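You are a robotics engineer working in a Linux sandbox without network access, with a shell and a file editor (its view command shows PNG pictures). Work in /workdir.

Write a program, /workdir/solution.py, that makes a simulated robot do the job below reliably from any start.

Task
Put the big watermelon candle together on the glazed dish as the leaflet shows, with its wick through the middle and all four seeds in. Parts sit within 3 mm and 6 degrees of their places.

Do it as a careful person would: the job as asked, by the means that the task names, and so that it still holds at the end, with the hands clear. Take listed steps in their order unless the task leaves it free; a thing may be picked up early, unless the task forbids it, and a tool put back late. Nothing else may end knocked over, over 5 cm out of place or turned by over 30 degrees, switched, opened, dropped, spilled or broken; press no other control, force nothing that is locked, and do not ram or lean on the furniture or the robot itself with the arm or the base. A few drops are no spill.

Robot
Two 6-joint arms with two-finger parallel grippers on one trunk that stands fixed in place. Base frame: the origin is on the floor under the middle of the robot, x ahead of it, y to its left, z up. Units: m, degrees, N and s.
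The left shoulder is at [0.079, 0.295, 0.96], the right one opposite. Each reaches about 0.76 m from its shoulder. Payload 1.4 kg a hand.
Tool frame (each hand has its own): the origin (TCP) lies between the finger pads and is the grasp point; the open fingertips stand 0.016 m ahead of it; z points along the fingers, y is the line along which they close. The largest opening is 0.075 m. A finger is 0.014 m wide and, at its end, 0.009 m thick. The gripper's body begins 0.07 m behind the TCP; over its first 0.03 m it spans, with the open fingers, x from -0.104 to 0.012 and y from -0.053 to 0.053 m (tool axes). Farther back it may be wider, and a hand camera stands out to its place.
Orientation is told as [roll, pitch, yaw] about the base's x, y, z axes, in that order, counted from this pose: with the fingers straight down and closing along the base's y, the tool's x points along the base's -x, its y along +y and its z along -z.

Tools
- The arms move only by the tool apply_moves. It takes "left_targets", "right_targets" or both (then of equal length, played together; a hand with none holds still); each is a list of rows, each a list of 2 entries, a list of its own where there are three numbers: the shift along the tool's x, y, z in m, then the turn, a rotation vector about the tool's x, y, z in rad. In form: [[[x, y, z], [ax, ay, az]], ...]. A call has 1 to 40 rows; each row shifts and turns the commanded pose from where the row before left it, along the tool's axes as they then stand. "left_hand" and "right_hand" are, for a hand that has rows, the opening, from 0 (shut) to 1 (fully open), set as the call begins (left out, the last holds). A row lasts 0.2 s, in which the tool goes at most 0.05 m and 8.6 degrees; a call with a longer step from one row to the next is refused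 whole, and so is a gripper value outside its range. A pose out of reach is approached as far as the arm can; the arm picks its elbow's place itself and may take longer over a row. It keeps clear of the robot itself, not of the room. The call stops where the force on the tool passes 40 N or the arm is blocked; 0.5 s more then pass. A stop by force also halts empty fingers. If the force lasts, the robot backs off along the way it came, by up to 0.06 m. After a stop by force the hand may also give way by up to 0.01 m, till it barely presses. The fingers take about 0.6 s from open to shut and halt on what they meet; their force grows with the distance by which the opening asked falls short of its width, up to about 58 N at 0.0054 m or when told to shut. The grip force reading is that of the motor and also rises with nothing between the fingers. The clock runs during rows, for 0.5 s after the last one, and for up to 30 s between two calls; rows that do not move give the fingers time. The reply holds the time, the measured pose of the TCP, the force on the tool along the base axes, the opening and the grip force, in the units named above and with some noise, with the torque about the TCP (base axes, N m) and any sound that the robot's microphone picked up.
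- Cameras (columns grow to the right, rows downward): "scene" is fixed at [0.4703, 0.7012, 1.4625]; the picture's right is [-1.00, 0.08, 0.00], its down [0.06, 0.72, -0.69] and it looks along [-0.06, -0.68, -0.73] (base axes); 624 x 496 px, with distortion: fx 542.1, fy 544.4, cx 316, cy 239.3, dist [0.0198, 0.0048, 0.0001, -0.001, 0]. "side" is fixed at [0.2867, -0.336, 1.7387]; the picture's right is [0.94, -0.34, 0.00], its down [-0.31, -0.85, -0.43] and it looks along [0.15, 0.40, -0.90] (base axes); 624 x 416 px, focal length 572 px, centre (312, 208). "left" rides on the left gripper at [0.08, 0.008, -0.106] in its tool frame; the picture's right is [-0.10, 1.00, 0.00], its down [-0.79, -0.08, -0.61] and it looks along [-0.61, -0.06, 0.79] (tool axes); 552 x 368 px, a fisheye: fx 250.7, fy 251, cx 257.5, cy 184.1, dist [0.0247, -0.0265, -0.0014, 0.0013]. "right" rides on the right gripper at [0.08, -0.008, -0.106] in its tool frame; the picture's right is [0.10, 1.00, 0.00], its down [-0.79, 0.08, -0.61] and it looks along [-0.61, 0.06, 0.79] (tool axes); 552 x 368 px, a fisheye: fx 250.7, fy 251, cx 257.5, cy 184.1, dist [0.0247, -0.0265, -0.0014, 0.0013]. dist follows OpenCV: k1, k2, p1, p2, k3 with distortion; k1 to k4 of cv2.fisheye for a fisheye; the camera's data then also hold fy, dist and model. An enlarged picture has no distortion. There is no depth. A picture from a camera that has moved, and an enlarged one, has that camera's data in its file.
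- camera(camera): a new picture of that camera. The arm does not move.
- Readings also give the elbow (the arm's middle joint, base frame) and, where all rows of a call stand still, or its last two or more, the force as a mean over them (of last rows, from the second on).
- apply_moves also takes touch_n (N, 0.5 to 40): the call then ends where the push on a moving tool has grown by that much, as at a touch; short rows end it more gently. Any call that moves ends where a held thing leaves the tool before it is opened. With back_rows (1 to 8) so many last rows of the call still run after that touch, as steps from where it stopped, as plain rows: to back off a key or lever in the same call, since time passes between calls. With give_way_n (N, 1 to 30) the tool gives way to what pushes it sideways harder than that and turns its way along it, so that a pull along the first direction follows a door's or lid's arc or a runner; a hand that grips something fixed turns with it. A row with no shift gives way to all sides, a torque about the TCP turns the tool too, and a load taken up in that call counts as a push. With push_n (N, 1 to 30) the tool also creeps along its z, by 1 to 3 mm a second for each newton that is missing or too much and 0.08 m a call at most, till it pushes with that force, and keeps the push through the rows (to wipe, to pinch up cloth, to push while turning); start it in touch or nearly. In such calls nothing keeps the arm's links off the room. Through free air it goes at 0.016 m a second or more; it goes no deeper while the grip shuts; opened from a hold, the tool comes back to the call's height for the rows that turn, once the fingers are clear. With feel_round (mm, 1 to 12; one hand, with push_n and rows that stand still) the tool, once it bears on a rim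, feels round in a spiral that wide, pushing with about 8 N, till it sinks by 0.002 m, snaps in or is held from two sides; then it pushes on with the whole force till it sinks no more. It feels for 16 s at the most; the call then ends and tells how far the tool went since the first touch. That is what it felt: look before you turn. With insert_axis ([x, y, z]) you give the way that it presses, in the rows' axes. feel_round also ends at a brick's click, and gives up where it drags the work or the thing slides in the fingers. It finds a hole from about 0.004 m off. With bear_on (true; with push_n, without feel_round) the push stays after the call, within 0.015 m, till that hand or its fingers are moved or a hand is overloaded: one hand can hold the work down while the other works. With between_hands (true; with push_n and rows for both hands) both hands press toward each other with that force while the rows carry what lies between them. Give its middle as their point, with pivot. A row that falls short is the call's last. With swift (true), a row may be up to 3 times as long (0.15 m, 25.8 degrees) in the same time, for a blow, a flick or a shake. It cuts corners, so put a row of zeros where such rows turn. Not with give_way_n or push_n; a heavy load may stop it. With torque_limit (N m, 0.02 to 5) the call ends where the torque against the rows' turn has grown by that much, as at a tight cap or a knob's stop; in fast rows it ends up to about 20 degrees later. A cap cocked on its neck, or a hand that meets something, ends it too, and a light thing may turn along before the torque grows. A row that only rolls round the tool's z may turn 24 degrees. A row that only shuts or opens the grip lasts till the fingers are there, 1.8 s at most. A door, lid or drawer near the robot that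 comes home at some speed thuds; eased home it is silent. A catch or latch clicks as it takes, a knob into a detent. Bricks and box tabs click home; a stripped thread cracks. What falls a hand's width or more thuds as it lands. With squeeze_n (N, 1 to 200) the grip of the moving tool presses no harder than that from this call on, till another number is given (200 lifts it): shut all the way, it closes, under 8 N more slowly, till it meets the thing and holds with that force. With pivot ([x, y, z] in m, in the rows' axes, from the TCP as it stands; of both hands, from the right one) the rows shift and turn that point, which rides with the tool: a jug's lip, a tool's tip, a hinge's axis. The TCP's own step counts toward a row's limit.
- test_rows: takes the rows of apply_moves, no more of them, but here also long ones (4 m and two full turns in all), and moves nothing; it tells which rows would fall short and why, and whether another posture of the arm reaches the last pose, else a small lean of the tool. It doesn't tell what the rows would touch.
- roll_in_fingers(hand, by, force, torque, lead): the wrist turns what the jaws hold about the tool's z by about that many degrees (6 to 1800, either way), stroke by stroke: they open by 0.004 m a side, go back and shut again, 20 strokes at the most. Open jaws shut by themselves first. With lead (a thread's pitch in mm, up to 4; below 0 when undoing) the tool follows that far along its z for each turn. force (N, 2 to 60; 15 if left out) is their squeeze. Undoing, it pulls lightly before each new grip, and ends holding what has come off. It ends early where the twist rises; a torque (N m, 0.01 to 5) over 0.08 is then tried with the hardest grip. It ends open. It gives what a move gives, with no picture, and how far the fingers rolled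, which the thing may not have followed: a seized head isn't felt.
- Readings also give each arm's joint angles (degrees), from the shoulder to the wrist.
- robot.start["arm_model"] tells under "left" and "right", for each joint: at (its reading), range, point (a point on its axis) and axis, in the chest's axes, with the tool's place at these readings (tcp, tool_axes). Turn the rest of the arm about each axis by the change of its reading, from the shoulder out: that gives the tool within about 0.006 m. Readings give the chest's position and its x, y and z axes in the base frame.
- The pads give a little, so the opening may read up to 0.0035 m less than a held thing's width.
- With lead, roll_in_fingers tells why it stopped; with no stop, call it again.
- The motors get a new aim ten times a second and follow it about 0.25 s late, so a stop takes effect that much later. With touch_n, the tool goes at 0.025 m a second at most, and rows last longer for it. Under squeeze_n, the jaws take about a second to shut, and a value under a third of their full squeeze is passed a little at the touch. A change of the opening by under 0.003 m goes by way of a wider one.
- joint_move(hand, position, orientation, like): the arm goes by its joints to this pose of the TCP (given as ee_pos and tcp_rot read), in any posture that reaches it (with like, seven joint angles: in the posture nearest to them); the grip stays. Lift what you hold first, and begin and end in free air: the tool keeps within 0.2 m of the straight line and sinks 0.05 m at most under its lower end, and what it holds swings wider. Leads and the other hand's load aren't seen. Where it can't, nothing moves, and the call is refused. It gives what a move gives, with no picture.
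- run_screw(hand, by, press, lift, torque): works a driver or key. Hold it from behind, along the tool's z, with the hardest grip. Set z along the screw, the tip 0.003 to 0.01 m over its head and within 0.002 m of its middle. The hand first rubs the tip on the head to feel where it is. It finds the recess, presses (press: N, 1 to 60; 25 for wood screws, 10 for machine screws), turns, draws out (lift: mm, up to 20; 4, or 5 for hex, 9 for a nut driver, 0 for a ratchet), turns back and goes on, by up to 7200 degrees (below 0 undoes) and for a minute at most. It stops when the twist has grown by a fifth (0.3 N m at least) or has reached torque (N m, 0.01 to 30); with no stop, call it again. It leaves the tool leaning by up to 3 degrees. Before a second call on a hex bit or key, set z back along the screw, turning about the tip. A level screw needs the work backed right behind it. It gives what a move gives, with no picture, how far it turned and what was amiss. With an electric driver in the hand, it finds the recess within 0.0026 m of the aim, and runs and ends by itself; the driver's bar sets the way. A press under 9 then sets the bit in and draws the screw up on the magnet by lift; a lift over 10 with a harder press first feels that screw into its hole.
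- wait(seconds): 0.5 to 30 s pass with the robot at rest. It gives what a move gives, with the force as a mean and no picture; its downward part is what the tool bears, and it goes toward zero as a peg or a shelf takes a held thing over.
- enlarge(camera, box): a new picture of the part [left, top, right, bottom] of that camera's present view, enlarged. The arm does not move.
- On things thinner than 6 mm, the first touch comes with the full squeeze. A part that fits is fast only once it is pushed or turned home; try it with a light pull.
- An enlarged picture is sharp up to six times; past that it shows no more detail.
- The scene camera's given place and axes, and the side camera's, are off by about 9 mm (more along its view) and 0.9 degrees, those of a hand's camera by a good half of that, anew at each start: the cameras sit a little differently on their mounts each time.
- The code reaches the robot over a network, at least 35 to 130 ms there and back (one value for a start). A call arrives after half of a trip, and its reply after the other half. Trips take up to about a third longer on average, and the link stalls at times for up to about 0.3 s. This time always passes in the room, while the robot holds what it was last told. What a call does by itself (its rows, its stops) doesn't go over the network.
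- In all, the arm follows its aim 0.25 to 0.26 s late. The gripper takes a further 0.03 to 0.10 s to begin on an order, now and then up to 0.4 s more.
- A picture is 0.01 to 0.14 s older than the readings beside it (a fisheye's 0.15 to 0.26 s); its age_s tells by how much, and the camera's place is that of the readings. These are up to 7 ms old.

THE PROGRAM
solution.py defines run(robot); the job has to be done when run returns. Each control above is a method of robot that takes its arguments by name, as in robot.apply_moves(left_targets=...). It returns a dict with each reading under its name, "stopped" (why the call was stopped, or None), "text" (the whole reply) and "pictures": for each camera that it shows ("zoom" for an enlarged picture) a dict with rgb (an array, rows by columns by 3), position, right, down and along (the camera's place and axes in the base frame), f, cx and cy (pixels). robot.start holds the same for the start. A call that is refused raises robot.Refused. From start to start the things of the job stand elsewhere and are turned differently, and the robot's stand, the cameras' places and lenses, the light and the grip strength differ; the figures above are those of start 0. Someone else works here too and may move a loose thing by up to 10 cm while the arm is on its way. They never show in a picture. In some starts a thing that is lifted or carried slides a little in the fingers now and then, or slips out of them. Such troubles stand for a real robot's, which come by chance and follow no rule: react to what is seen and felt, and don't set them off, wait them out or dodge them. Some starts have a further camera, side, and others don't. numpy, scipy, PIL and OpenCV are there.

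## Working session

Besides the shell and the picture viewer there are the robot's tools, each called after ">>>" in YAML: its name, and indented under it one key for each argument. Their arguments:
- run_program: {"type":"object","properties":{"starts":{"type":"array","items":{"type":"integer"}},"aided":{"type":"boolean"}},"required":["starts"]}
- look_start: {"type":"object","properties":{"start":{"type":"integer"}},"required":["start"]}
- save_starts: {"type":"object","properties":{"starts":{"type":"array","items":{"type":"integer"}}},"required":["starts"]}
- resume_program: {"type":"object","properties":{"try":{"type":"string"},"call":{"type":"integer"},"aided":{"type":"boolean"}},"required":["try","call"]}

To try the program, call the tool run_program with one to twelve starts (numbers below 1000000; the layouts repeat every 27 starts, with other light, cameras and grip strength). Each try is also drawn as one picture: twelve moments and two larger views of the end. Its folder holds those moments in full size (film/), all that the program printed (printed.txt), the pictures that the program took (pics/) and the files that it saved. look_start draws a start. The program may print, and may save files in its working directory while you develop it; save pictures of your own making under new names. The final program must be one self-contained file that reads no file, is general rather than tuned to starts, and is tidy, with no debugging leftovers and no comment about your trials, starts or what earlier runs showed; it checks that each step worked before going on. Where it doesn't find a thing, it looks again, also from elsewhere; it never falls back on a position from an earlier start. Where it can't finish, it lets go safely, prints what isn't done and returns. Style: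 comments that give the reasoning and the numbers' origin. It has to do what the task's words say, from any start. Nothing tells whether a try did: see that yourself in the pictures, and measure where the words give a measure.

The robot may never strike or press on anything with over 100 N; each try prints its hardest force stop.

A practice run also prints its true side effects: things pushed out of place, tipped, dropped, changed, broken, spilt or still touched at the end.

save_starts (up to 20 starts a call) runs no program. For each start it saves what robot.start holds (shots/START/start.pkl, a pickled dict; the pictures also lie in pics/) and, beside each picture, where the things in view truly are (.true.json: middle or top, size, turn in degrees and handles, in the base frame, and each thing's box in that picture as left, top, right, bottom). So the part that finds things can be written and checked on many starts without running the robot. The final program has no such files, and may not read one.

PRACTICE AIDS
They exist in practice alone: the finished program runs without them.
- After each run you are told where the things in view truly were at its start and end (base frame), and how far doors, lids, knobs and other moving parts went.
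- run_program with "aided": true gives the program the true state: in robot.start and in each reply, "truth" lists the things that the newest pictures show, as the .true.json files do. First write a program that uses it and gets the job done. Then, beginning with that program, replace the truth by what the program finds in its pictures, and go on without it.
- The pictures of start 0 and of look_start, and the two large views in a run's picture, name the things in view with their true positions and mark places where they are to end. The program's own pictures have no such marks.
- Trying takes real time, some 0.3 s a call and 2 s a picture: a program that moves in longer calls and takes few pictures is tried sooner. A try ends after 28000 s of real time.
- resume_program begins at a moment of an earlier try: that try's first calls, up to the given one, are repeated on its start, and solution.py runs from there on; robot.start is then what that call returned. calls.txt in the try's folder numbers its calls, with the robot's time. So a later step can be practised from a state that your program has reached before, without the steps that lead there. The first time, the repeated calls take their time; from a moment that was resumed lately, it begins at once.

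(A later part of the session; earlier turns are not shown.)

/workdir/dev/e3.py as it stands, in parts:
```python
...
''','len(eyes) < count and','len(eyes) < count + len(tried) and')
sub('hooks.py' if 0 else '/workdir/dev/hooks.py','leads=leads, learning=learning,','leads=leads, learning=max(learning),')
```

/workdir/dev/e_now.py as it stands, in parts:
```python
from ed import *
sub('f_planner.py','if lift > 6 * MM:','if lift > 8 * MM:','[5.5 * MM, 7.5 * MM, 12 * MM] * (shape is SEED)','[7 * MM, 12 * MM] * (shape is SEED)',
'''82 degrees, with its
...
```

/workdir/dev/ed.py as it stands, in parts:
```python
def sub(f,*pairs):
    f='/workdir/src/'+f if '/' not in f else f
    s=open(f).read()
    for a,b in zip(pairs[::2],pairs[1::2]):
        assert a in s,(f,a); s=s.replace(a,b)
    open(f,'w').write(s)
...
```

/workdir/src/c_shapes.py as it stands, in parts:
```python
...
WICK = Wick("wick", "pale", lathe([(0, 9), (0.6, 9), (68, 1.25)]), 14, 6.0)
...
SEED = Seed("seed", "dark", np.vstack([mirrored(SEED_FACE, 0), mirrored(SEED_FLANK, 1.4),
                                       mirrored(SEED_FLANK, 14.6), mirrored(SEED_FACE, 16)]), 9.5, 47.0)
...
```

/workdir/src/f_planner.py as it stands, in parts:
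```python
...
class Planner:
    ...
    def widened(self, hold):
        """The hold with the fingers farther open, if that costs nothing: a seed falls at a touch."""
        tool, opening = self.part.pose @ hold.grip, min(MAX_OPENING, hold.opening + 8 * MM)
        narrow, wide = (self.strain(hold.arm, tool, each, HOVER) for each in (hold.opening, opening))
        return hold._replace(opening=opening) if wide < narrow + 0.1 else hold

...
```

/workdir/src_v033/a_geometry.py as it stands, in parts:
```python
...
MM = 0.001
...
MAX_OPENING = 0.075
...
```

```bash
cd /workdir; cat > /tmp/e2.py <<'E'
import sys; sys.path.insert(0,'/workdir/dev')
from ed import *
sub('f_planner.py','''        """The hold with the fingers farther open, if that costs nothing: a seed falls at a touch."""
        tool, opening = self.part.pose @ hold.grip, min(MAX_OPENING, hold.opening + 8 * MM)
''','''        """The hold with the fingers farther open if there is room, for a part that falls at a touch."""
        tool, opening = self.part.pose @ hold.grip, hold.opening + 8 * MM * (self.part.shape in (SEED, WICK))
''')
E
python3 /tmp/e2.py; cat src/d_arm.py | sed -n 1,330p; sh dev/build.sh run_dev.py
```

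```text
# ---------------------------------------------------------------------------------------------
# An arm: its true pose from its readings, and moves that make up for its joints' friction
# ---------------------------------------------------------------------------------------------

class Calibration:
    """Learns from pictures of the board how an arm's true pose differs from the one read.

    The unknowns are the six joints' zeros, the shoulder's pose, the tool's pose on the wrist,
    and how much each joint sags as it turns. USUAL and SPREAD are their means and standard
    deviations on this kind of robot.
    """

    UNITS = np.array([DEG] * 6 + ([MM] * 3 + [DEG] * 3) * 2 + [0.01] * 6)
    USUAL = UNITS * [0, 0, 0.5, 0, 0, 0, 0, 0, -7.6, 0, -0.95, 0, -1.1, 0, -4.5, 0, -0.15, 0,
                     -0.12, 0, -0.68, -0.77, -1.06, 0]
    SPREAD = UNITS * [1, 1, 1, 2.8, 2.8, 3.2, 18, 18, 6, 0.4, 0.5, 0.2, 0.8, 0.8, 0.6, 0.15, 0.15,
                      0.2, 0.2, 0.3, 0.3, 0.3, 0.3, 0.2]
    USUAL_JOINTS = np.array([0, 0.6, 1.3, 1.0, 0, 0])  # the sag is counted from here
    LEFT_OVER = np.array([0.45 * MM] * 3 + [0.08 * DEG] * 3)  # what the unknowns don't explain

    def __init__(self, hand, mount):
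        self.hand, self.mount = hand, mount
        self.sights = []
        self.errors, self.covariance = self.USUAL, np.diag(self.SPREAD ** 2)
        self.terms = self._terms(self.errors)

    def _terms(self, errors):
        root = shift(*arm_root(self.hand))
        return (errors[:6] - errors[18:] * self.USUAL_JOINTS, 1 + errors[18:],
                root @ offset(errors[6:12]) @ inverse(root), offset(errors[12:18]))

    def tool(self, q, errors=None):
        zeros, gains, shoulder, wrist = self.terms if errors is None else self._terms(errors)
        return shoulder @ tool_at(self.hand, q * gains + zeros) @ wrist

    def joints(self, tool):
        zeros, gains, shoulder, wrist = self.terms
        q = joints_for(self.hand, inverse(shoulder) @ tool @ inverse(wrist))
        return None if q is None else (q - zeros) / gains

    def _linear(self, q):
        """How the camera's pose goes with the unknowns, and its covariance beyond them."""
        slopes = jacobian(lambda errors: self.tool(q, errors) @ self.mount, self.errors)
        lever = np.eye(6)
        lever[:3, 3:] = np.cross(np.eye(3), self.tool(q)[:3, :3] @ self.mount[:3, 3]).T
        return slopes, lever @ np.diag(self.LEFT_OVER ** 2) @ lever.T

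    def doubt(self, q):
        """The covariance of the camera's pose at these readings."""
        slopes, noise = self._linear(q)
        return slopes @ self.covariance @ slopes.T + noise

    def add(self, q, camera, information):
        """Takes in that the camera was seen to be at this pose; odd sights come to count less."""
        self.sights.append((q, camera, information))
        linear = [self._linear(sight[0]) for sight in self.sights]
        for round_no in range(3):
            weight = np.diag(self.SPREAD ** -2)
            pull = weight @ (self.USUAL - self.errors)
            for (q, camera, information), (slopes, noise) in zip(self.sights, linear):
                miss = gap(self.tool(q) @ self.mount, camera)
                trust = information @ np.linalg.inv(np.eye(6) + noise @ information)
                if round_no:
                    trust = trust / (1 + miss @ trust @ miss / 30)
                weight = weight + slopes.T @ trust @ slopes
                pull = pull + slopes.T @ trust @ miss
            self.covariance = np.linalg.inv(weight)
            self.errors = self.errors + self.covariance @ pull
            self.terms = self._terms(self.errors)


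def within(across, height, turn, way=UP):
    """A tolerance, as the matrix that measures a miss in it; the height is counted along the way."""
    slant = np.eye(6)
    slant[:2, 2] = -way[:2] / way[2]
    return slant / spread_of(across, height, turn)[:, None]


class Arm:
    # A joint moves only while its command leads it by so much, upward or downward (friction
    # over stiffness), and then comes to rest with this scatter.
    LEADS = np.array([[0.55, 1.55, 0.9, 1.15, 1.05, 0.85],
                      [-0.55, -2.05, -1.2, -1.3, -1.1, -0.85]]) * DEG
    # The shoulder's grow with its load: by so much for each metre that the hand is past 0.4 m.
    SHOULDER_LEADS = np.array([2.6, -4.3]) * DEG
    SCATTER = np.array([0.1, 0.14, 0.15, 0.18, 0.1, 0.1]) * DEG
    RUN_UP = 0.7 * DEG  # over less than this, a joint either sticks or jumps too far
    BACKLASH = np.array([0.03, 0.0, 0.0, 0.07, 0.06, 0.04]) * DEG  # to either side
    JOINT_SETS = [list(joints) for count in range(1, 7)
                  for joints in itertools.combinations(range(6), count)]

    def __init__(self, robot, hand):
        self.robot, self.hand = robot, hand
        self.aim = self._read_tool(robot.start)  # the commanded pose, from which rows go on
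        self.q = self._read_joints(robot.start)  # the motors' angles
        self.links = self.q                      # the same less the backlash
        self.leads = self.LEADS.copy()
        self.opening = robot.start[hand + "_gripper_width"]
        self.angles = robot.start[hand + "_joint angles"]
        self.lens = robot.start["pictures"][hand]
        self.calibration = Calibration(hand, inverse(self.aim) @ camera_pose(self.lens))
        self.grey = np.full(3, 135.0)  # the board's colour in this camera
        self.held, self.in_hand = None, None  # the part held, and its pose in the tool's frame
        self.empty_below = 0.0                # the opening that tells that the part is gone
        self.mishaps = []                     # where the tool was when steps failed

    def _read_tool(self, reply):
        pose = shift(*reply[self.hand + "_ee_pos"])
        pose[:3, :3] = Rotation.from_euler("xyz", reply[self.hand + "_tcp_rot"], True).as_matrix()
        return pose @ FINGERS_DOWN

    def _read_joints(self, reply):
        """The joints' readings, good to 0.035 degrees, refined by the tool's, good to 0.06 mm."""
        side, read = SIDE[self.hand], np.delete(reply[self.hand + "_joint angles"], 2)  # a dummy
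        q = (read - [0, 0, 0, 0, 90, 0]) * [-side, 1, 1, 1, side, side] * DEG
        noise = spread_of(0.06, 0.06, 0.035)
        slopes = jacobian(lambda q: tool_at(self.hand, q), q) / noise[:, None]
        miss = gap(tool_at(self.hand, q), self._read_tool(reply)) / noise
        return q + np.linalg.solve(slopes.T @ slopes + np.eye(6) / noise[3] ** 2, slopes.T @ miss)

    @property
    def tool(self):
        return self.calibration.tool(self.links)

    @property
    def camera(self):
        return self.tool @ self.calibration.mount

    # Moving

    def _call(self, rows, **options):
        try:
            reply = self.robot.apply_moves(**{self.hand + "_targets": rows}, **options)
        except self.robot.Refused as refusal:
            raise Trouble(f"a move of the {self.hand} arm was refused: {refusal}") from refusal
        self._take(reply)

    def _take(self, reply):
        self.angles = reply[self.hand + "_joint angles"]
        self.q = self._read_joints(reply)
        self.links = np.clip(self.links, self.q - self.BACKLASH, self.q + self.BACKLASH)
        self.opening = reply[self.hand + "_gripper_width"]
        stopped = reply["stopped"] or "out of reach" in reply["text"] and "out of reach"
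        if stopped:
            self.aim = self._read_tool(reply)  # after a stop, rows go on from near the tool
        if self.held and (self.opening < self.empty_below or "left the tool" in reply["text"]):
            part = self.drop()
            raise Trouble(f"the {part.shape.name} slipped out of the fingers")
        if stopped:
            raise Trouble(f"the {self.hand} arm was stopped: {stopped}")

    def drop(self):
        """Notes that the part has left the fingers and is somewhere below."""
        part, self.held = self.held, None
        part.pose, part.lost = self.tool @ self.in_hand, True
        return part

    def _command(self, commands):
        """Sends joint commands as rows, within the limits of a row and of a call."""
        poses = [self.aim]
        for q in commands:
            last, pose = poses[-1], tool_at(self.hand, q)
            step = gap(last, pose)
            count = 1 + int(max(length(step[:3]) / 0.048, length(step[3:]) / (8.3 * DEG)))
            poses += [nudged(last, step * k / count) for k in range(1, count + 1)]
        for first in range(1, len(poses), 40):
            rows = []
            for pose in poses[first:first + 40]:
                # Rounded here as the robot would, so that both keep the same aim.
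                step = np.round(gap(np.eye(4), inverse(self.aim) @ pose), 4)
                self.aim = self.aim @ offset(step)
                rows.append([step[:3].tolist(), step[3:].tolist()])
            self._call(rows)

    def _lead(self, q, way):
        """How far the command has to be ahead at q for the joints to turn that way, or to rest."""
        leads = self.leads.copy()
        hand = carry(tool_at(self.hand, q), [-0.03, 0, -0.12]) - arm_root(self.hand)
        leads[:, 1] += self.SHOULDER_LEADS * (length(hand[:2]) - 0.4)
        return leads.mean(0) + way * (leads[0] - leads[1]) / 2

    def _leg(self, start, end, shares):
        """Commands from start to end that lead every joint the way that it turns."""
        way = np.sign(end - start) * (np.abs(end - start) > 1e-5)
        return [q + self._lead(q, way) for q in start + np.outer([0, *shares, 1], end - start)]

    def _land(self, commands, start, end, learning):
        """Lets the arm catch up and takes the lead off. The miss tells what the leads now are."""
        self._command(commands + [commands[-1], end + self._lead(end, 0)])
        for joint in np.flatnonzero(np.abs(end - start) > 0.9 * self.RUN_UP):
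            miss = np.clip(end[joint] - self.q[joint], -0.6 * DEG, 0.6 * DEG)
            shares = np.roll([1, 0.4], int(end[joint] < start[joint]))  # less for the other way
            self.leads[:, joint] += learning[joint] * miss * shares
        self.leads = np.clip(self.leads, self.LEADS - 1 * DEG, self.LEADS + 1 * DEG)

    def take_aim(self):
        """Sets the command anew, as the aim kept here drifts from the robot's over many rows."""
        pose = tool_at(self.hand, self.q)
        angles = Rotation.from_matrix((pose @ FINGERS_DOWN)[:3, :3]).as_euler("xyz", True)
        order = {"ee_pos": pose[:3, 3].round(4).tolist(), "tcp_rot": angles.round(1).tolist()}
        try:
            reply = self.robot.joint_move(hand=self.hand, position=order["ee_pos"],
                                          orientation=order["tcp_rot"], like=self.angles)
        except self.robot.Refused:
            return
        self.aim = self._read_tool({f"{self.hand}_{name}": value for name, value in order.items()})
        self._take(reply)

    def glide(self, end):
        """A move by the joints at some 0.13 m or 28 degrees a second, eased at both ends."""
        start = self.q
        step = gap(tool_at(self.hand, start), tool_at(self.hand, end))
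        count = 3 + int(max(length(step[:3]) / 0.026, np.abs(end - start).max() / (5.5 * DEG),
                            length(step[3:]) / (5.5 * DEG)))
        speeds = np.minimum(1.0, np.minimum(0.4 * np.arange(1, count + 1),
                                            0.15 * 2.5 ** np.arange(count)[::-1]))
        self._land(self._leg(start, end, np.cumsum(speeds) / speeds.sum()), start, end, np.full(6, 0.15))
        if self.miss(self.calibration.tool(end), TIPS, within(25, 25, 5)) > 1:  # ten times the usual
            raise Trouble(f"the {self.hand} arm does not follow its command")

    def joints(self, goal):
        q = self.calibration.joints(goal)
        if q is None or (q < JOINT_LOW).any() or (q > JOINT_HIGH).any():
            raise Trouble(f"the {self.hand} arm does not reach")
        return q

    def miss(self, goal, point, tolerance):
        """How far a point of the tool, and its turn, are off the goal, in tolerances."""
        return length(tolerance @ gap(self.tool @ shift(*point), goal @ shift(*point)))

    def step(self, goal, point, tolerance, free=True):
        """A short, straight move with the joints that promise the least miss.

        Each joint that moves adds its scatter, so those with little to mend are left at rest.
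        In free air, a joint with only a little to do first goes back for a run-up.
        """
        wanted = self.joints(goal) - self.links
        slopes = jacobian(lambda q: self.calibration.tool(q) @ shift(*point), self.links + wanted)
        lifts, slopes = slopes[2], tolerance @ slopes
        scatter = (self.SCATTER * length(slopes.T)) ** 2
        best, turns = math.inf, None
        for joints in self.JOINT_SETS:
            these = np.linalg.lstsq(slopes[:, joints], slopes @ wanted, rcond=None)[0]
            left = np.sum((slopes[:, joints] @ these - slopes @ wanted) ** 2) + scatter[joints].sum()
            if left < best:
                best, turns = left, np.zeros(6)
                turns[joints] = these
        short = (turns != 0) & (np.abs(turns) < self.RUN_UP) & free
        # A run-up that changes the height starts from above.
        way = np.where(short & (np.abs(lifts) > 0.12), -np.sign(lifts), np.sign(turns))
        end = np.where(turns != 0, self.links + turns + way * self.BACKLASH, self.q)
        start = np.where(short, end - way * self.RUN_UP, self.q)
        commands = self._leg(self.q, start, [1]) if short.any() else []
        if short.any():
            self.links = np.where(short, start, self.links)
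        # Joints land best when they slow down to under a degree a second.
        left, farthest = [0.0], max(np.abs(end - start).max(), 1e-6)
        while left[0] < farthest:
            left.insert(0, left[0] + np.clip(0.35 * left[0], 0.16 * DEG, 1.5 * DEG))
        commands += self._leg(start, end, 1 - np.array(left[1:]) / farthest)
        # On the way down among things, the shoulder's miss may come from a touch.
        self._land(commands, start, end, 0.35 * np.array([1, free or turns[1] < 0, 1, 1, 1, 1]))

    def settle(self, goal, point, tolerance, tries=7):
        """Steps toward the goal till the miss is within the tolerance, eased with each try."""
        leads, borne = self.leads.copy(), 0
        for done in range(tries):
            if self.miss(goal, point, tolerance) < 1 + 0.7 * done / tries:
                return
            before = self.tool[2, 3]
            self.step(goal, point, tolerance)
            borne += self.tool[2, 3] + 1 * MM > before > goal[2, 3] + 4 * MM
            if borne == 2:
                break
        self.leads = leads  # if something is in the way, the misses tell nothing of the leads
        if borne == 2 or self.miss(goal, point, tolerance) > 2.5:
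            raise Trouble(f"the {self.hand} arm does not come to its aim")

    def rise(self, height):
        """Straight up from among things, so without run-ups."""
        self.step(raised(self.tool, height), TIPS, within(0.7, 4, 2), free=False)

    def sink(self, angle):
        """Turns the shoulder alone. Where the hand is borne, a degree presses with some 3 N."""
        start, end = self.q, self.q + angle * SHOULDER
        shares = np.linspace(0, 1, 2 + int(angle / (0.16 * DEG)))[1:-1]
        self._land(self._leg(start, end, shares), start, end, np.zeros(6))

    def sink_till_borne(self, angle, times):
        for _ in range(times):
            shoulder = self.q[1]
            self.sink(angle)
            if self.q[1] - shoulder < 0.36 * angle:
                return

    def open_to(self, width, squeeze=200.0):
        still = [[0.0] * 3, [0.0] * 3]
        self._call([still] * 3, squeeze_n=squeeze,
                   **{self.hand + "_hand": min(1.0, width / MAX_OPENING)})

    # Seeing

    def _picture(self, data, masked=True):
        solids = gripper_solids(self.opening) if masked else []
        return Picture(data, self.camera, self.grey).without(
            [carry(self.tool, solid) for solid in solids], 0.6 * MM)

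    def look(self):
        return self._picture(self.robot.camera(camera=self.hand)["pictures"][self.hand])

    def zoom(self, points, margin, masked=True):
        """An enlarged picture of a square of the view that takes in the points."""
        view = Picture(self.lens, self.camera, self.grey)
        pixels = np.clip(view.pixels(points), 0, view.size)
        low, high = pixels.min(0), pixels.max(0)
        side = (high - low).max() + 2 * margin * view.scale_at(np.mean(points, 0))
        side = int(np.clip(side, 92, 360))  # at 92 pixels it is enlarged the full six times
        corner = np.clip((low + high - side) / 2, 0, view.size - side).astype(int)
        reply = self.robot.enlarge(camera=self.hand, box=corner.tolist() + (corner + side).tolist())
        return self._picture(reply["pictures"]["zoom"], masked)

2751 solution.py
```

>>> run_program:
  starts: [70,64,43,37,92,103,27,28,29,30]
  aided: true

```text
start 70: the program ran to its end; ended at 852 s after 343 calls; force stops 0; side effects: none; picture: runs/034_start70/film.png
truly, at the start (base frame, m): wax rind shell middle [0.553, 0.182, 0.761], turned 161.0 degrees; wax pith shell middle [0.392, 0.32, 0.763], turned 77.0 degrees; short wick middle [0.31, 0.205, 0.773], turned -108.0 degrees; wax melon heart middle [0.465, -0.266, 0.766], turned 27.0 degrees; wax seed middle [0.489, -0.021, 0.747], turned 67.0 degrees; wax seed middle [0.417, -0.119, 0.747], turned 137.0 degrees; wax seed middle [0.284, -0.184, 0.747], turned -111.0 degrees; wax seed middle [0.396, -0.236, 0.747], turned 12.0 degrees; glazed candle dish middle [0.385, 0.08, 0.749], turned -90.0 degrees; melon board middle [0.435, 0.08, 0.737], turned -90.0 degrees; melon leaflet middle [0.724, 0.105, 0.863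], turned -90.0 degrees
truly, at the end (base frame, m): wax rind shell middle [0.385, 0.08, 0.771], turned 160.0 degrees; wax pith shell middle [0.386, 0.079, 0.78], turned 76.0 degrees; short wick middle [0.386, 0.08, 0.796], turned -109.0 degrees; wax melon heart middle [0.386, 0.08, 0.789], turned 9.0 degrees; wax seed middle [0.396, 0.095, 0.817], turned 55.0 degrees; wax seed middle [0.375, 0.065, 0.817], turned -127.0 degrees; wax seed middle [0.371, 0.09, 0.817], turned 144.0 degrees; wax seed middle [0.401, 0.07, 0.817], turned -36.0 degrees; glazed candle dish middle [0.385, 0.08, 0.749], turned -90.0 degrees; melon board middle [0.435, 0.08, 0.737], turned -90.0 degrees
148 DROP heart from dish [-22.  -33.2  99.9] in _land<_spy_land<glide<_travel<go
148 the heart slipped out of the fingers
342 left: []
343 TRUE rind 0.0 z0 t0 | pith 1.4 z0 t0 | wick 1.0 z0 t0 | heart 1.0 z0 t0 | seed 0.3 z0 t0 y1 | seed 0.8 z0 t0 y-1 | seed 1.2 z0 t0 y0 | seed 1.4 z0 t0 y0

start 64: the program ran to its end; ended at 1409 s after 512 calls; force stops 0; side effects: none; picture: runs/034_start64/film.png
truly, at the start (base frame, m): wax rind shell middle [0.396, 0.255, 0.761], turned -35.0 degrees; wax pith shell middle [0.479, 0.122, 0.763], turned -147.0 degrees; short wick middle [0.51, 0.26, 0.773], turned 158.0 degrees; wax melon heart middle [0.544, -0.416, 0.757], turned 11.0 degrees; wax seed middle [0.595, -0.031, 0.747], turned -37.0 degrees; wax seed middle [0.686, -0.225, 0.747], turned 50.0 degrees; wax seed middle [0.62, -0.298, 0.747], turned -56.0 degrees; wax seed middle [0.431, -0.338, 0.747], turned 81.0 degrees; glazed candle dish middle [0.485, -0.02, 0.749], turned -90.0 degrees; melon board middle [0.535, -0.02, 0.737], turned -90.0 degrees
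truly, at the end (base frame, m): wax rind shell middle [0.484, -0.019, 0.771], turned 145.0 degrees; wax pith shell middle [0.485, -0.019, 0.78], turned -161.0 degrees; short wick middle [0.485, -0.02, 0.796], turned 64.0 degrees; wax melon heart middle [0.485, -0.02, 0.789], turned 86.0 degrees; wax seed middle [0.473, -0.006, 0.817], turned 130.0 degrees; wax seed middle [0.497, -0.034, 0.817], turned -48.0 degrees; wax seed middle [0.499, -0.008, 0.817], turned 42.0 degrees; wax seed middle [0.471, -0.032, 0.817], turned -139.0 degrees
93 the pith is not where it was seen
257 the seed is not where it was seen
482 the left arm does not come to its aim
511 left: []

start 43: the program ran to its end; ended at 792 s after 326 calls; force stops 0; side effects: none; picture: runs/034_start43/film.png
truly, at the start (base frame, m): wax rind shell middle [0.553, 0.182, 0.761], turned 161.0 degrees; wax pith shell middle [0.392, 0.32, 0.763], turned 77.0 degrees; short wick middle [0.31, 0.205, 0.773], turned -108.0 degrees; wax melon heart middle [0.465, -0.266, 0.766], turned 27.0 degrees; wax seed middle [0.489, -0.021, 0.747], turned 67.0 degrees; wax seed middle [0.417, -0.119, 0.747], turned 137.0 degrees; wax seed middle [0.284, -0.184, 0.747], turned -111.0 degrees; wax seed middle [0.396, -0.236, 0.747], turned 12.0 degrees; glazed candle dish middle [0.385, 0.08, 0.749], turned -90.0 degrees; melon board middle [0.435, 0.08, 0.737], turned -90.0 degrees
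truly, at the end (base frame, m): wax rind shell middle [0.385, 0.081, 0.771], turned 162.0 degrees; wax pith shell middle [0.386, 0.081, 0.78], turned 76.0 degrees; short wick middle [0.385, 0.081, 0.796], turned -109.0 degrees; wax melon heart middle [0.385, 0.081, 0.789], turned -62.0 degrees; wax seed middle [0.39, 0.098, 0.817], turned 75.0 degrees; wax seed middle [0.379, 0.064, 0.817], turned -106.0 degrees; wax seed middle [0.402, 0.075, 0.817], turned -17.0 degrees; wax seed middle [0.368, 0.086, 0.817], turned 160.0 degrees; glazed candle dish middle [0.385, 0.08, 0.749], turned -90.0 degrees; melon board middle [0.435, 0.08, 0.737], turned -90.0 degrees
325 left: []
326 TRUE rind 1.0 z0 t0 | pith 1.4 z0 t0 | wick 1.0 z0 t0 | heart 1.0 z0 t0 | seed 0.6 z0 t0 y2 | seed 1.7 z0 t0 y1 | seed 0.7 z0 t0 y0 | seed 0.8 z0 t0 y-3

start 37: the program ran to its end; ended at 1217 s after 451 calls; force stops 0; side effects: none; picture: runs/034_start37/film.png
truly, at the start (base frame, m): wax rind shell middle [0.396, 0.255, 0.761], turned -35.0 degrees; wax pith shell middle [0.479, 0.122, 0.763], turned -147.0 degrees; short wick middle [0.51, 0.26, 0.773], turned 158.0 degrees; wax melon heart middle [0.544, -0.416, 0.757], turned 11.0 degrees; wax seed middle [0.595, -0.031, 0.747], turned -37.0 degrees; wax seed middle [0.686, -0.225, 0.747], turned 50.0 degrees; wax seed middle [0.62, -0.298, 0.747], turned -56.0 degrees; wax seed middle [0.431, -0.338, 0.747], turned 81.0 degrees
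truly, at the end (base frame, m): wax rind shell middle [0.485, -0.02, 0.771], turned 114.0 degrees; wax pith shell middle [0.486, -0.019, 0.78], turned -179.0 degrees; short wick middle [0.486, -0.02, 0.796], turned 77.0 degrees; wax melon heart middle [0.486, -0.02, 0.789], turned 85.0 degrees; wax seed middle [0.474, -0.006, 0.817], turned 132.0 degrees; wax seed middle [0.497, -0.034, 0.817], turned -48.0 degrees; wax seed middle [0.5, -0.008, 0.817], turned 42.0 degrees; wax seed middle [0.471, -0.031, 0.817], turned -140.0 degrees
87 the pith is not where it was seen
450 left: []

start 92: the program ran to its end; ended at 942 s after 379 calls; force stops 0; side effects: none; picture: runs/034_start92/film.png
truly, at the start (base frame, m): wax rind shell middle [0.534, 0.21, 0.761], turned 87.0 degrees; wax pith shell middle [0.481, 0.312, 0.763], turned -87.0 degrees; short wick middle [0.389, 0.214, 0.773], turned 86.0 degrees; wax melon heart middle [0.325, -0.174, 0.766], turned -66.0 degrees; wax seed middle [0.6, -0.084, 0.738], turned -130.0 degrees; wax seed middle [0.49, -0.172, 0.747], turned 122.0 degrees; wax seed middle [0.46, -0.213, 0.747], turned -19.0 degrees; wax seed middle [0.487, -0.333, 0.738], turned -147.0 degrees; glazed candle dish middle [0.385, 0.03, 0.749], turned -90.0 degrees; melon board middle [0.435, 0.03, 0.737], turned -90.0 degrees
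truly, at the end (base frame, m): wax rind shell middle [0.385, 0.03, 0.771], turned 85.0 degrees; wax pith shell middle [0.385, 0.03, 0.78], turned -85.0 degrees; short wick middle [0.385, 0.03, 0.796], turned 83.0 degrees; wax melon heart middle [0.385, 0.03, 0.789], turned 7.0 degrees; wax seed middle [0.374, 0.015, 0.817], turned -128.0 degrees; wax seed middle [0.4, 0.019, 0.817], turned -38.0 degrees; wax seed middle [0.397, 0.045, 0.817], turned 50.0 degrees; wax seed middle [0.371, 0.042, 0.817], turned 143.0 degrees; glazed candle dish middle [0.385, 0.03, 0.749], turned -90.0 degrees
143 the heart is no longer where it was
378 left: []
379 TRUE rind 0.0 z0 t0 | pith 0.0 z0 t0 | wick 0.0 z0 t0 | heart 0.0 z0 t0 | seed 0.6 z0 t0 y0 | seed 0.6 z0 t0 y0 | seed 0.9 z0 t0 y-2 | seed 0.8 z0 t0 y1

start 103: the program ran to its end; ended at 3474 s after 970 calls; force stops 1, the hardest at 40 N; side effects: none; picture: runs/034_start103/film.png
truly, at the start (base frame, m): wax rind shell middle [0.577, 0.239, 0.761], turned 126.0 degrees; wax pith shell middle [0.39, 0.292, 0.763], turned 95.0 degrees; short wick middle [0.67, 0.081, 0.773], turned -11.0 degrees; wax melon heart middle [0.519, -0.397, 0.757], turned -137.0 degrees; wax seed middle [0.704, 0.147, 0.733], turned 91.0 degrees; wax seed middle [0.395, -0.088, 0.747], turned 117.0 degrees; wax seed middle [0.417, -0.148, 0.747], turned 145.0 degrees; wax seed middle [0.599, -0.282, 0.747], turned 71.0 degrees; glazed candle dish middle [0.485, 0.03, 0.749], turned -90.0 degrees; melon board middle [0.535, 0.03, 0.737], turned -90.0 degrees
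truly, at the end (base frame, m): wax rind shell middle [0.485, 0.03, 0.771], turned 53.0 degrees; wax pith shell middle [0.485, 0.031, 0.78], turned 158.0 degrees; short wick middle [0.485, 0.031, 0.796], turned -10.0 degrees; wax melon heart middle [0.485, 0.032, 0.789], turned -2.0 degrees; wax seed middle [0.726, 0.141, 0.739], turned -106.0 degrees; wax seed middle [0.472, 0.045, 0.817], turned 132.0 degrees; wax seed middle [0.471, 0.019, 0.817], turned -135.0 degrees; wax seed middle [0.499, 0.044, 0.817], turned 42.0 degrees
282 the seed stops 5 mm short of its place
432 the left arm was stopped: stopped in row 1 (left hand): the force on the tool passed its limit at 40 N (the readings are from after the stop); the commanded pose is now the measured one
447 there is no way to take the seed
472 the left arm was stopped: stopped in row 3 (left hand): the held thing left the tool; the commanded pose is now the measured one
498 there is no way to take the seed
511 there is no way to take the seed
520 there is no way to take the seed
529 there is no way to take the seed
716 there is no way to take the seed
725 there is no way to take the seed
861 there is no way to take the seed
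967 GIVE UP the seed is not to be found
969 left: ['seed']

start 27: the program ran to its end; ended at 1129 s after 422 calls; force stops 0; side effects: none; picture: runs/034_start27/film.png
truly, at the start (base frame, m): wax rind shell middle [0.479, 0.235, 0.761], turned 13.0 degrees; wax pith shell middle [0.459, 0.373, 0.763], turned 87.0 degrees; short wick middle [0.399, 0.259, 0.773], turned -52.0 degrees; wax melon heart middle [0.67, -0.149, 0.766], turned 8.0 degrees; wax seed middle [0.611, -0.022, 0.747], turned 136.0 degrees; wax seed middle [0.544, -0.143, 0.747], turned 47.0 degrees; wax seed middle [0.529, -0.176, 0.747], turned -54.0 degrees; wax seed middle [0.553, -0.221, 0.747], turned -162.0 degrees; glazed candle dish middle [0.485, 0.08, 0.749], turned -90.0 degrees; melon board middle [0.535, 0.08, 0.737], turned -90.0 degrees
truly, at the end (base frame, m): wax rind shell middle [0.485, 0.079, 0.771], turned -93.0 degrees; wax pith shell middle [0.486, 0.08, 0.78], turned 118.0 degrees; short wick middle [0.486, 0.08, 0.796], turned 13.0 degrees; wax melon heart middle [0.486, 0.08, 0.789], turned 11.0 degrees; wax seed middle [0.501, 0.07, 0.817], turned -31.0 degrees; wax seed middle [0.47, 0.09, 0.817], turned 145.0 degrees; wax seed middle [0.496, 0.095, 0.817], turned 53.0 degrees; wax seed middle [0.475, 0.065, 0.817], turned -125.0 degrees; glazed candle dish middle [0.485, 0.08, 0.749], turned -90.0 degrees
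421 left: []
422 TRUE rind 1.0 z0 t0 | pith 1.0 z0 t0 | wick 1.0 z0 t0 | heart 1.0 z0 t0 | seed 0.8 z0 t0 y3 | seed 0.3 z0 t0 y-1 | seed 0.8 z0 t0 y-3 | seed 0.3 z0 t0 y-1

start 28: the program ran to its end; ended at 1062 s after 429 calls; force stops 0; side effects: none; picture: runs/034_start28/film.png
truly, at the start (base frame, m): wax rind shell middle [0.512, 0.333, 0.761], turned 52.0 degrees; wax pith shell middle [0.389, 0.228, 0.763], turned 1.0 degrees; short wick middle [0.447, -0.022, 0.773], turned 68.0 degrees; wax melon heart middle [0.533, 0.001, 0.766], turned 59.0 degrees; wax seed middle [0.47, -0.087, 0.747], turned -99.0 degrees; wax seed middle [0.512, -0.116, 0.747], turned 144.0 degrees; wax seed middle [0.346, -0.166, 0.747], turned 10.0 degrees; wax seed middle [0.307, -0.213, 0.747], turned -77.0 degrees; glazed candle dish middle [0.385, 0.08, 0.749], turned -90.0 degrees; melon board middle [0.435, 0.08, 0.737], turned -90.0 degrees; melon leaflet middle [0.707, 0.096, 0.863], turned -91.0 degrees
truly, at the end (base frame, m): wax rind shell middle [0.387, 0.079, 0.771], turned 51.0 degrees; wax pith shell middle [0.386, 0.08, 0.78], turned 15.0 degrees; short wick middle [0.386, 0.08, 0.796], turned -167.0 degrees; wax melon heart middle [0.386, 0.08, 0.789], turned 105.0 degrees; wax seed middle [0.401, 0.071, 0.817], turned -29.0 degrees; wax seed middle [0.377, 0.064, 0.817], turned -120.0 degrees; wax seed middle [0.37, 0.089, 0.817], turned 151.0 degrees; wax seed middle [0.395, 0.096, 0.817], turned 61.0 degrees; glazed candle dish middle [0.385, 0.08, 0.749], turned -90.0 degrees; melon board middle [0.435, 0.08, 0.737], turned -90.0 degrees
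64 DROP rind from dish [124.9 254.7  46.7] in _land<_spy_land<glide<_travel<go
64 the rind slipped out of the fingers
126 DROP pith from dish [-35.8 157.5  34.5] in _land<_spy_land<glide<_travel<go
126 the pith slipped out of the fingers
291 not in place: seed
428 left: []
429 TRUE rind 2.2 z0 t0 | pith 1.0 z0 t0 | wick 1.0 z0 t0 | heart 1.0 z0 t0 | seed 0.2 z0 t0 y1 | seed 1.2 z0 t0 y0 | seed 0.9 z0 t0 y1 | seed 0.8 z0 t0 y1

start 29: the program ran to its end; ended at 956 s after 378 calls; force stops 0; side effects: none; picture: runs/034_start29/film.png
truly, at the start (base frame, m): wax rind shell middle [0.603, 0.164, 0.761], turned 162.0 degrees; wax pith shell middle [0.443, 0.241, 0.763], turned -171.0 degrees; short wick middle [0.512, 0.04, 0.773], turned -111.0 degrees; wax melon heart middle [0.631, -0.139, 0.766], turned 7.0 degrees; wax seed middle [0.512, 0.107, 0.747], turned -100.0 degrees; wax seed middle [0.545, -0.268, 0.747], turned -75.0 degrees; wax seed middle [0.552, -0.3, 0.747], turned -41.0 degrees; wax seed middle [0.646, -0.332, 0.747], turned -105.0 degrees
truly, at the end (base frame, m): wax rind shell middle [0.485, -0.07, 0.771], turned 161.0 degrees; wax pith shell middle [0.486, -0.071, 0.78], turned 75.0 degrees; short wick middle [0.486, -0.071, 0.796], turned -64.0 degrees; wax melon heart middle [0.485, -0.071, 0.789], turned 84.0 degrees; wax seed middle [0.474, -0.056, 0.817], turned 131.0 degrees; wax seed middle [0.496, -0.085, 0.817], turned -50.0 degrees; wax seed middle [0.499, -0.059, 0.817], turned 39.0 degrees; wax seed middle [0.47, -0.082, 0.817], turned -138.0 degrees
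377 left: []

start 30: the program ran to its end; ended at 982 s after 397 calls; force stops 0; side effects: none; picture: runs/034_start30/film.png
truly, at the start (base frame, m): wax rind shell middle [0.537, 0.178, 0.761], turned -68.0 degrees; wax pith shell middle [0.325, 0.366, 0.763], turned 58.0 degrees; short wick middle [0.538, 0.264, 0.773], turned 89.0 degrees; wax melon heart middle [0.526, -0.097, 0.766], turned 51.0 degrees; wax seed middle [0.551, 0.019, 0.747], turned -163.0 degrees; wax seed middle [0.285, -0.022, 0.747], turned 118.0 degrees; wax seed middle [0.359, -0.202, 0.747], turned 20.0 degrees; wax seed middle [0.376, -0.262, 0.747], turned 167.0 degrees; glazed candle dish middle [0.385, 0.08, 0.749], turned -90.0 degrees; melon board middle [0.435, 0.08, 0.737], turned -90.0 degrees
truly, at the end (base frame, m): wax rind shell middle [0.386, 0.08, 0.771], turned -70.0 degrees; wax pith shell middle [0.386, 0.081, 0.78], turned 63.0 degrees; short wick middle [0.385, 0.081, 0.796], turned -153.0 degrees; wax melon heart middle [0.385, 0.081, 0.789], turned 80.0 degrees; wax seed middle [0.37, 0.07, 0.817], turned -145.0 degrees; wax seed middle [0.4, 0.091, 0.817], turned 35.0 degrees; wax seed middle [0.395, 0.065, 0.817], turned -53.0 degrees; wax seed middle [0.374, 0.096, 0.817], turned 125.0 degrees; glazed candle dish middle [0.385, 0.08, 0.749], turned -90.0 degrees; melon board middle [0.435, 0.08, 0.737], turned -90.0 degrees
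320 the seed stops 6 mm short of its place
396 left: []
397 TRUE rind 1.0 z0 t0 | pith 1.4 z0 t0 | wick 1.0 z0 t0 | heart 1.0 z0 t0 | seed 0.5 z0 t0 y0 | seed 0.5 z0 t0 y0 | seed 0.5 z0 t0 y2 | seed 1.1 z0 t0 y0
```

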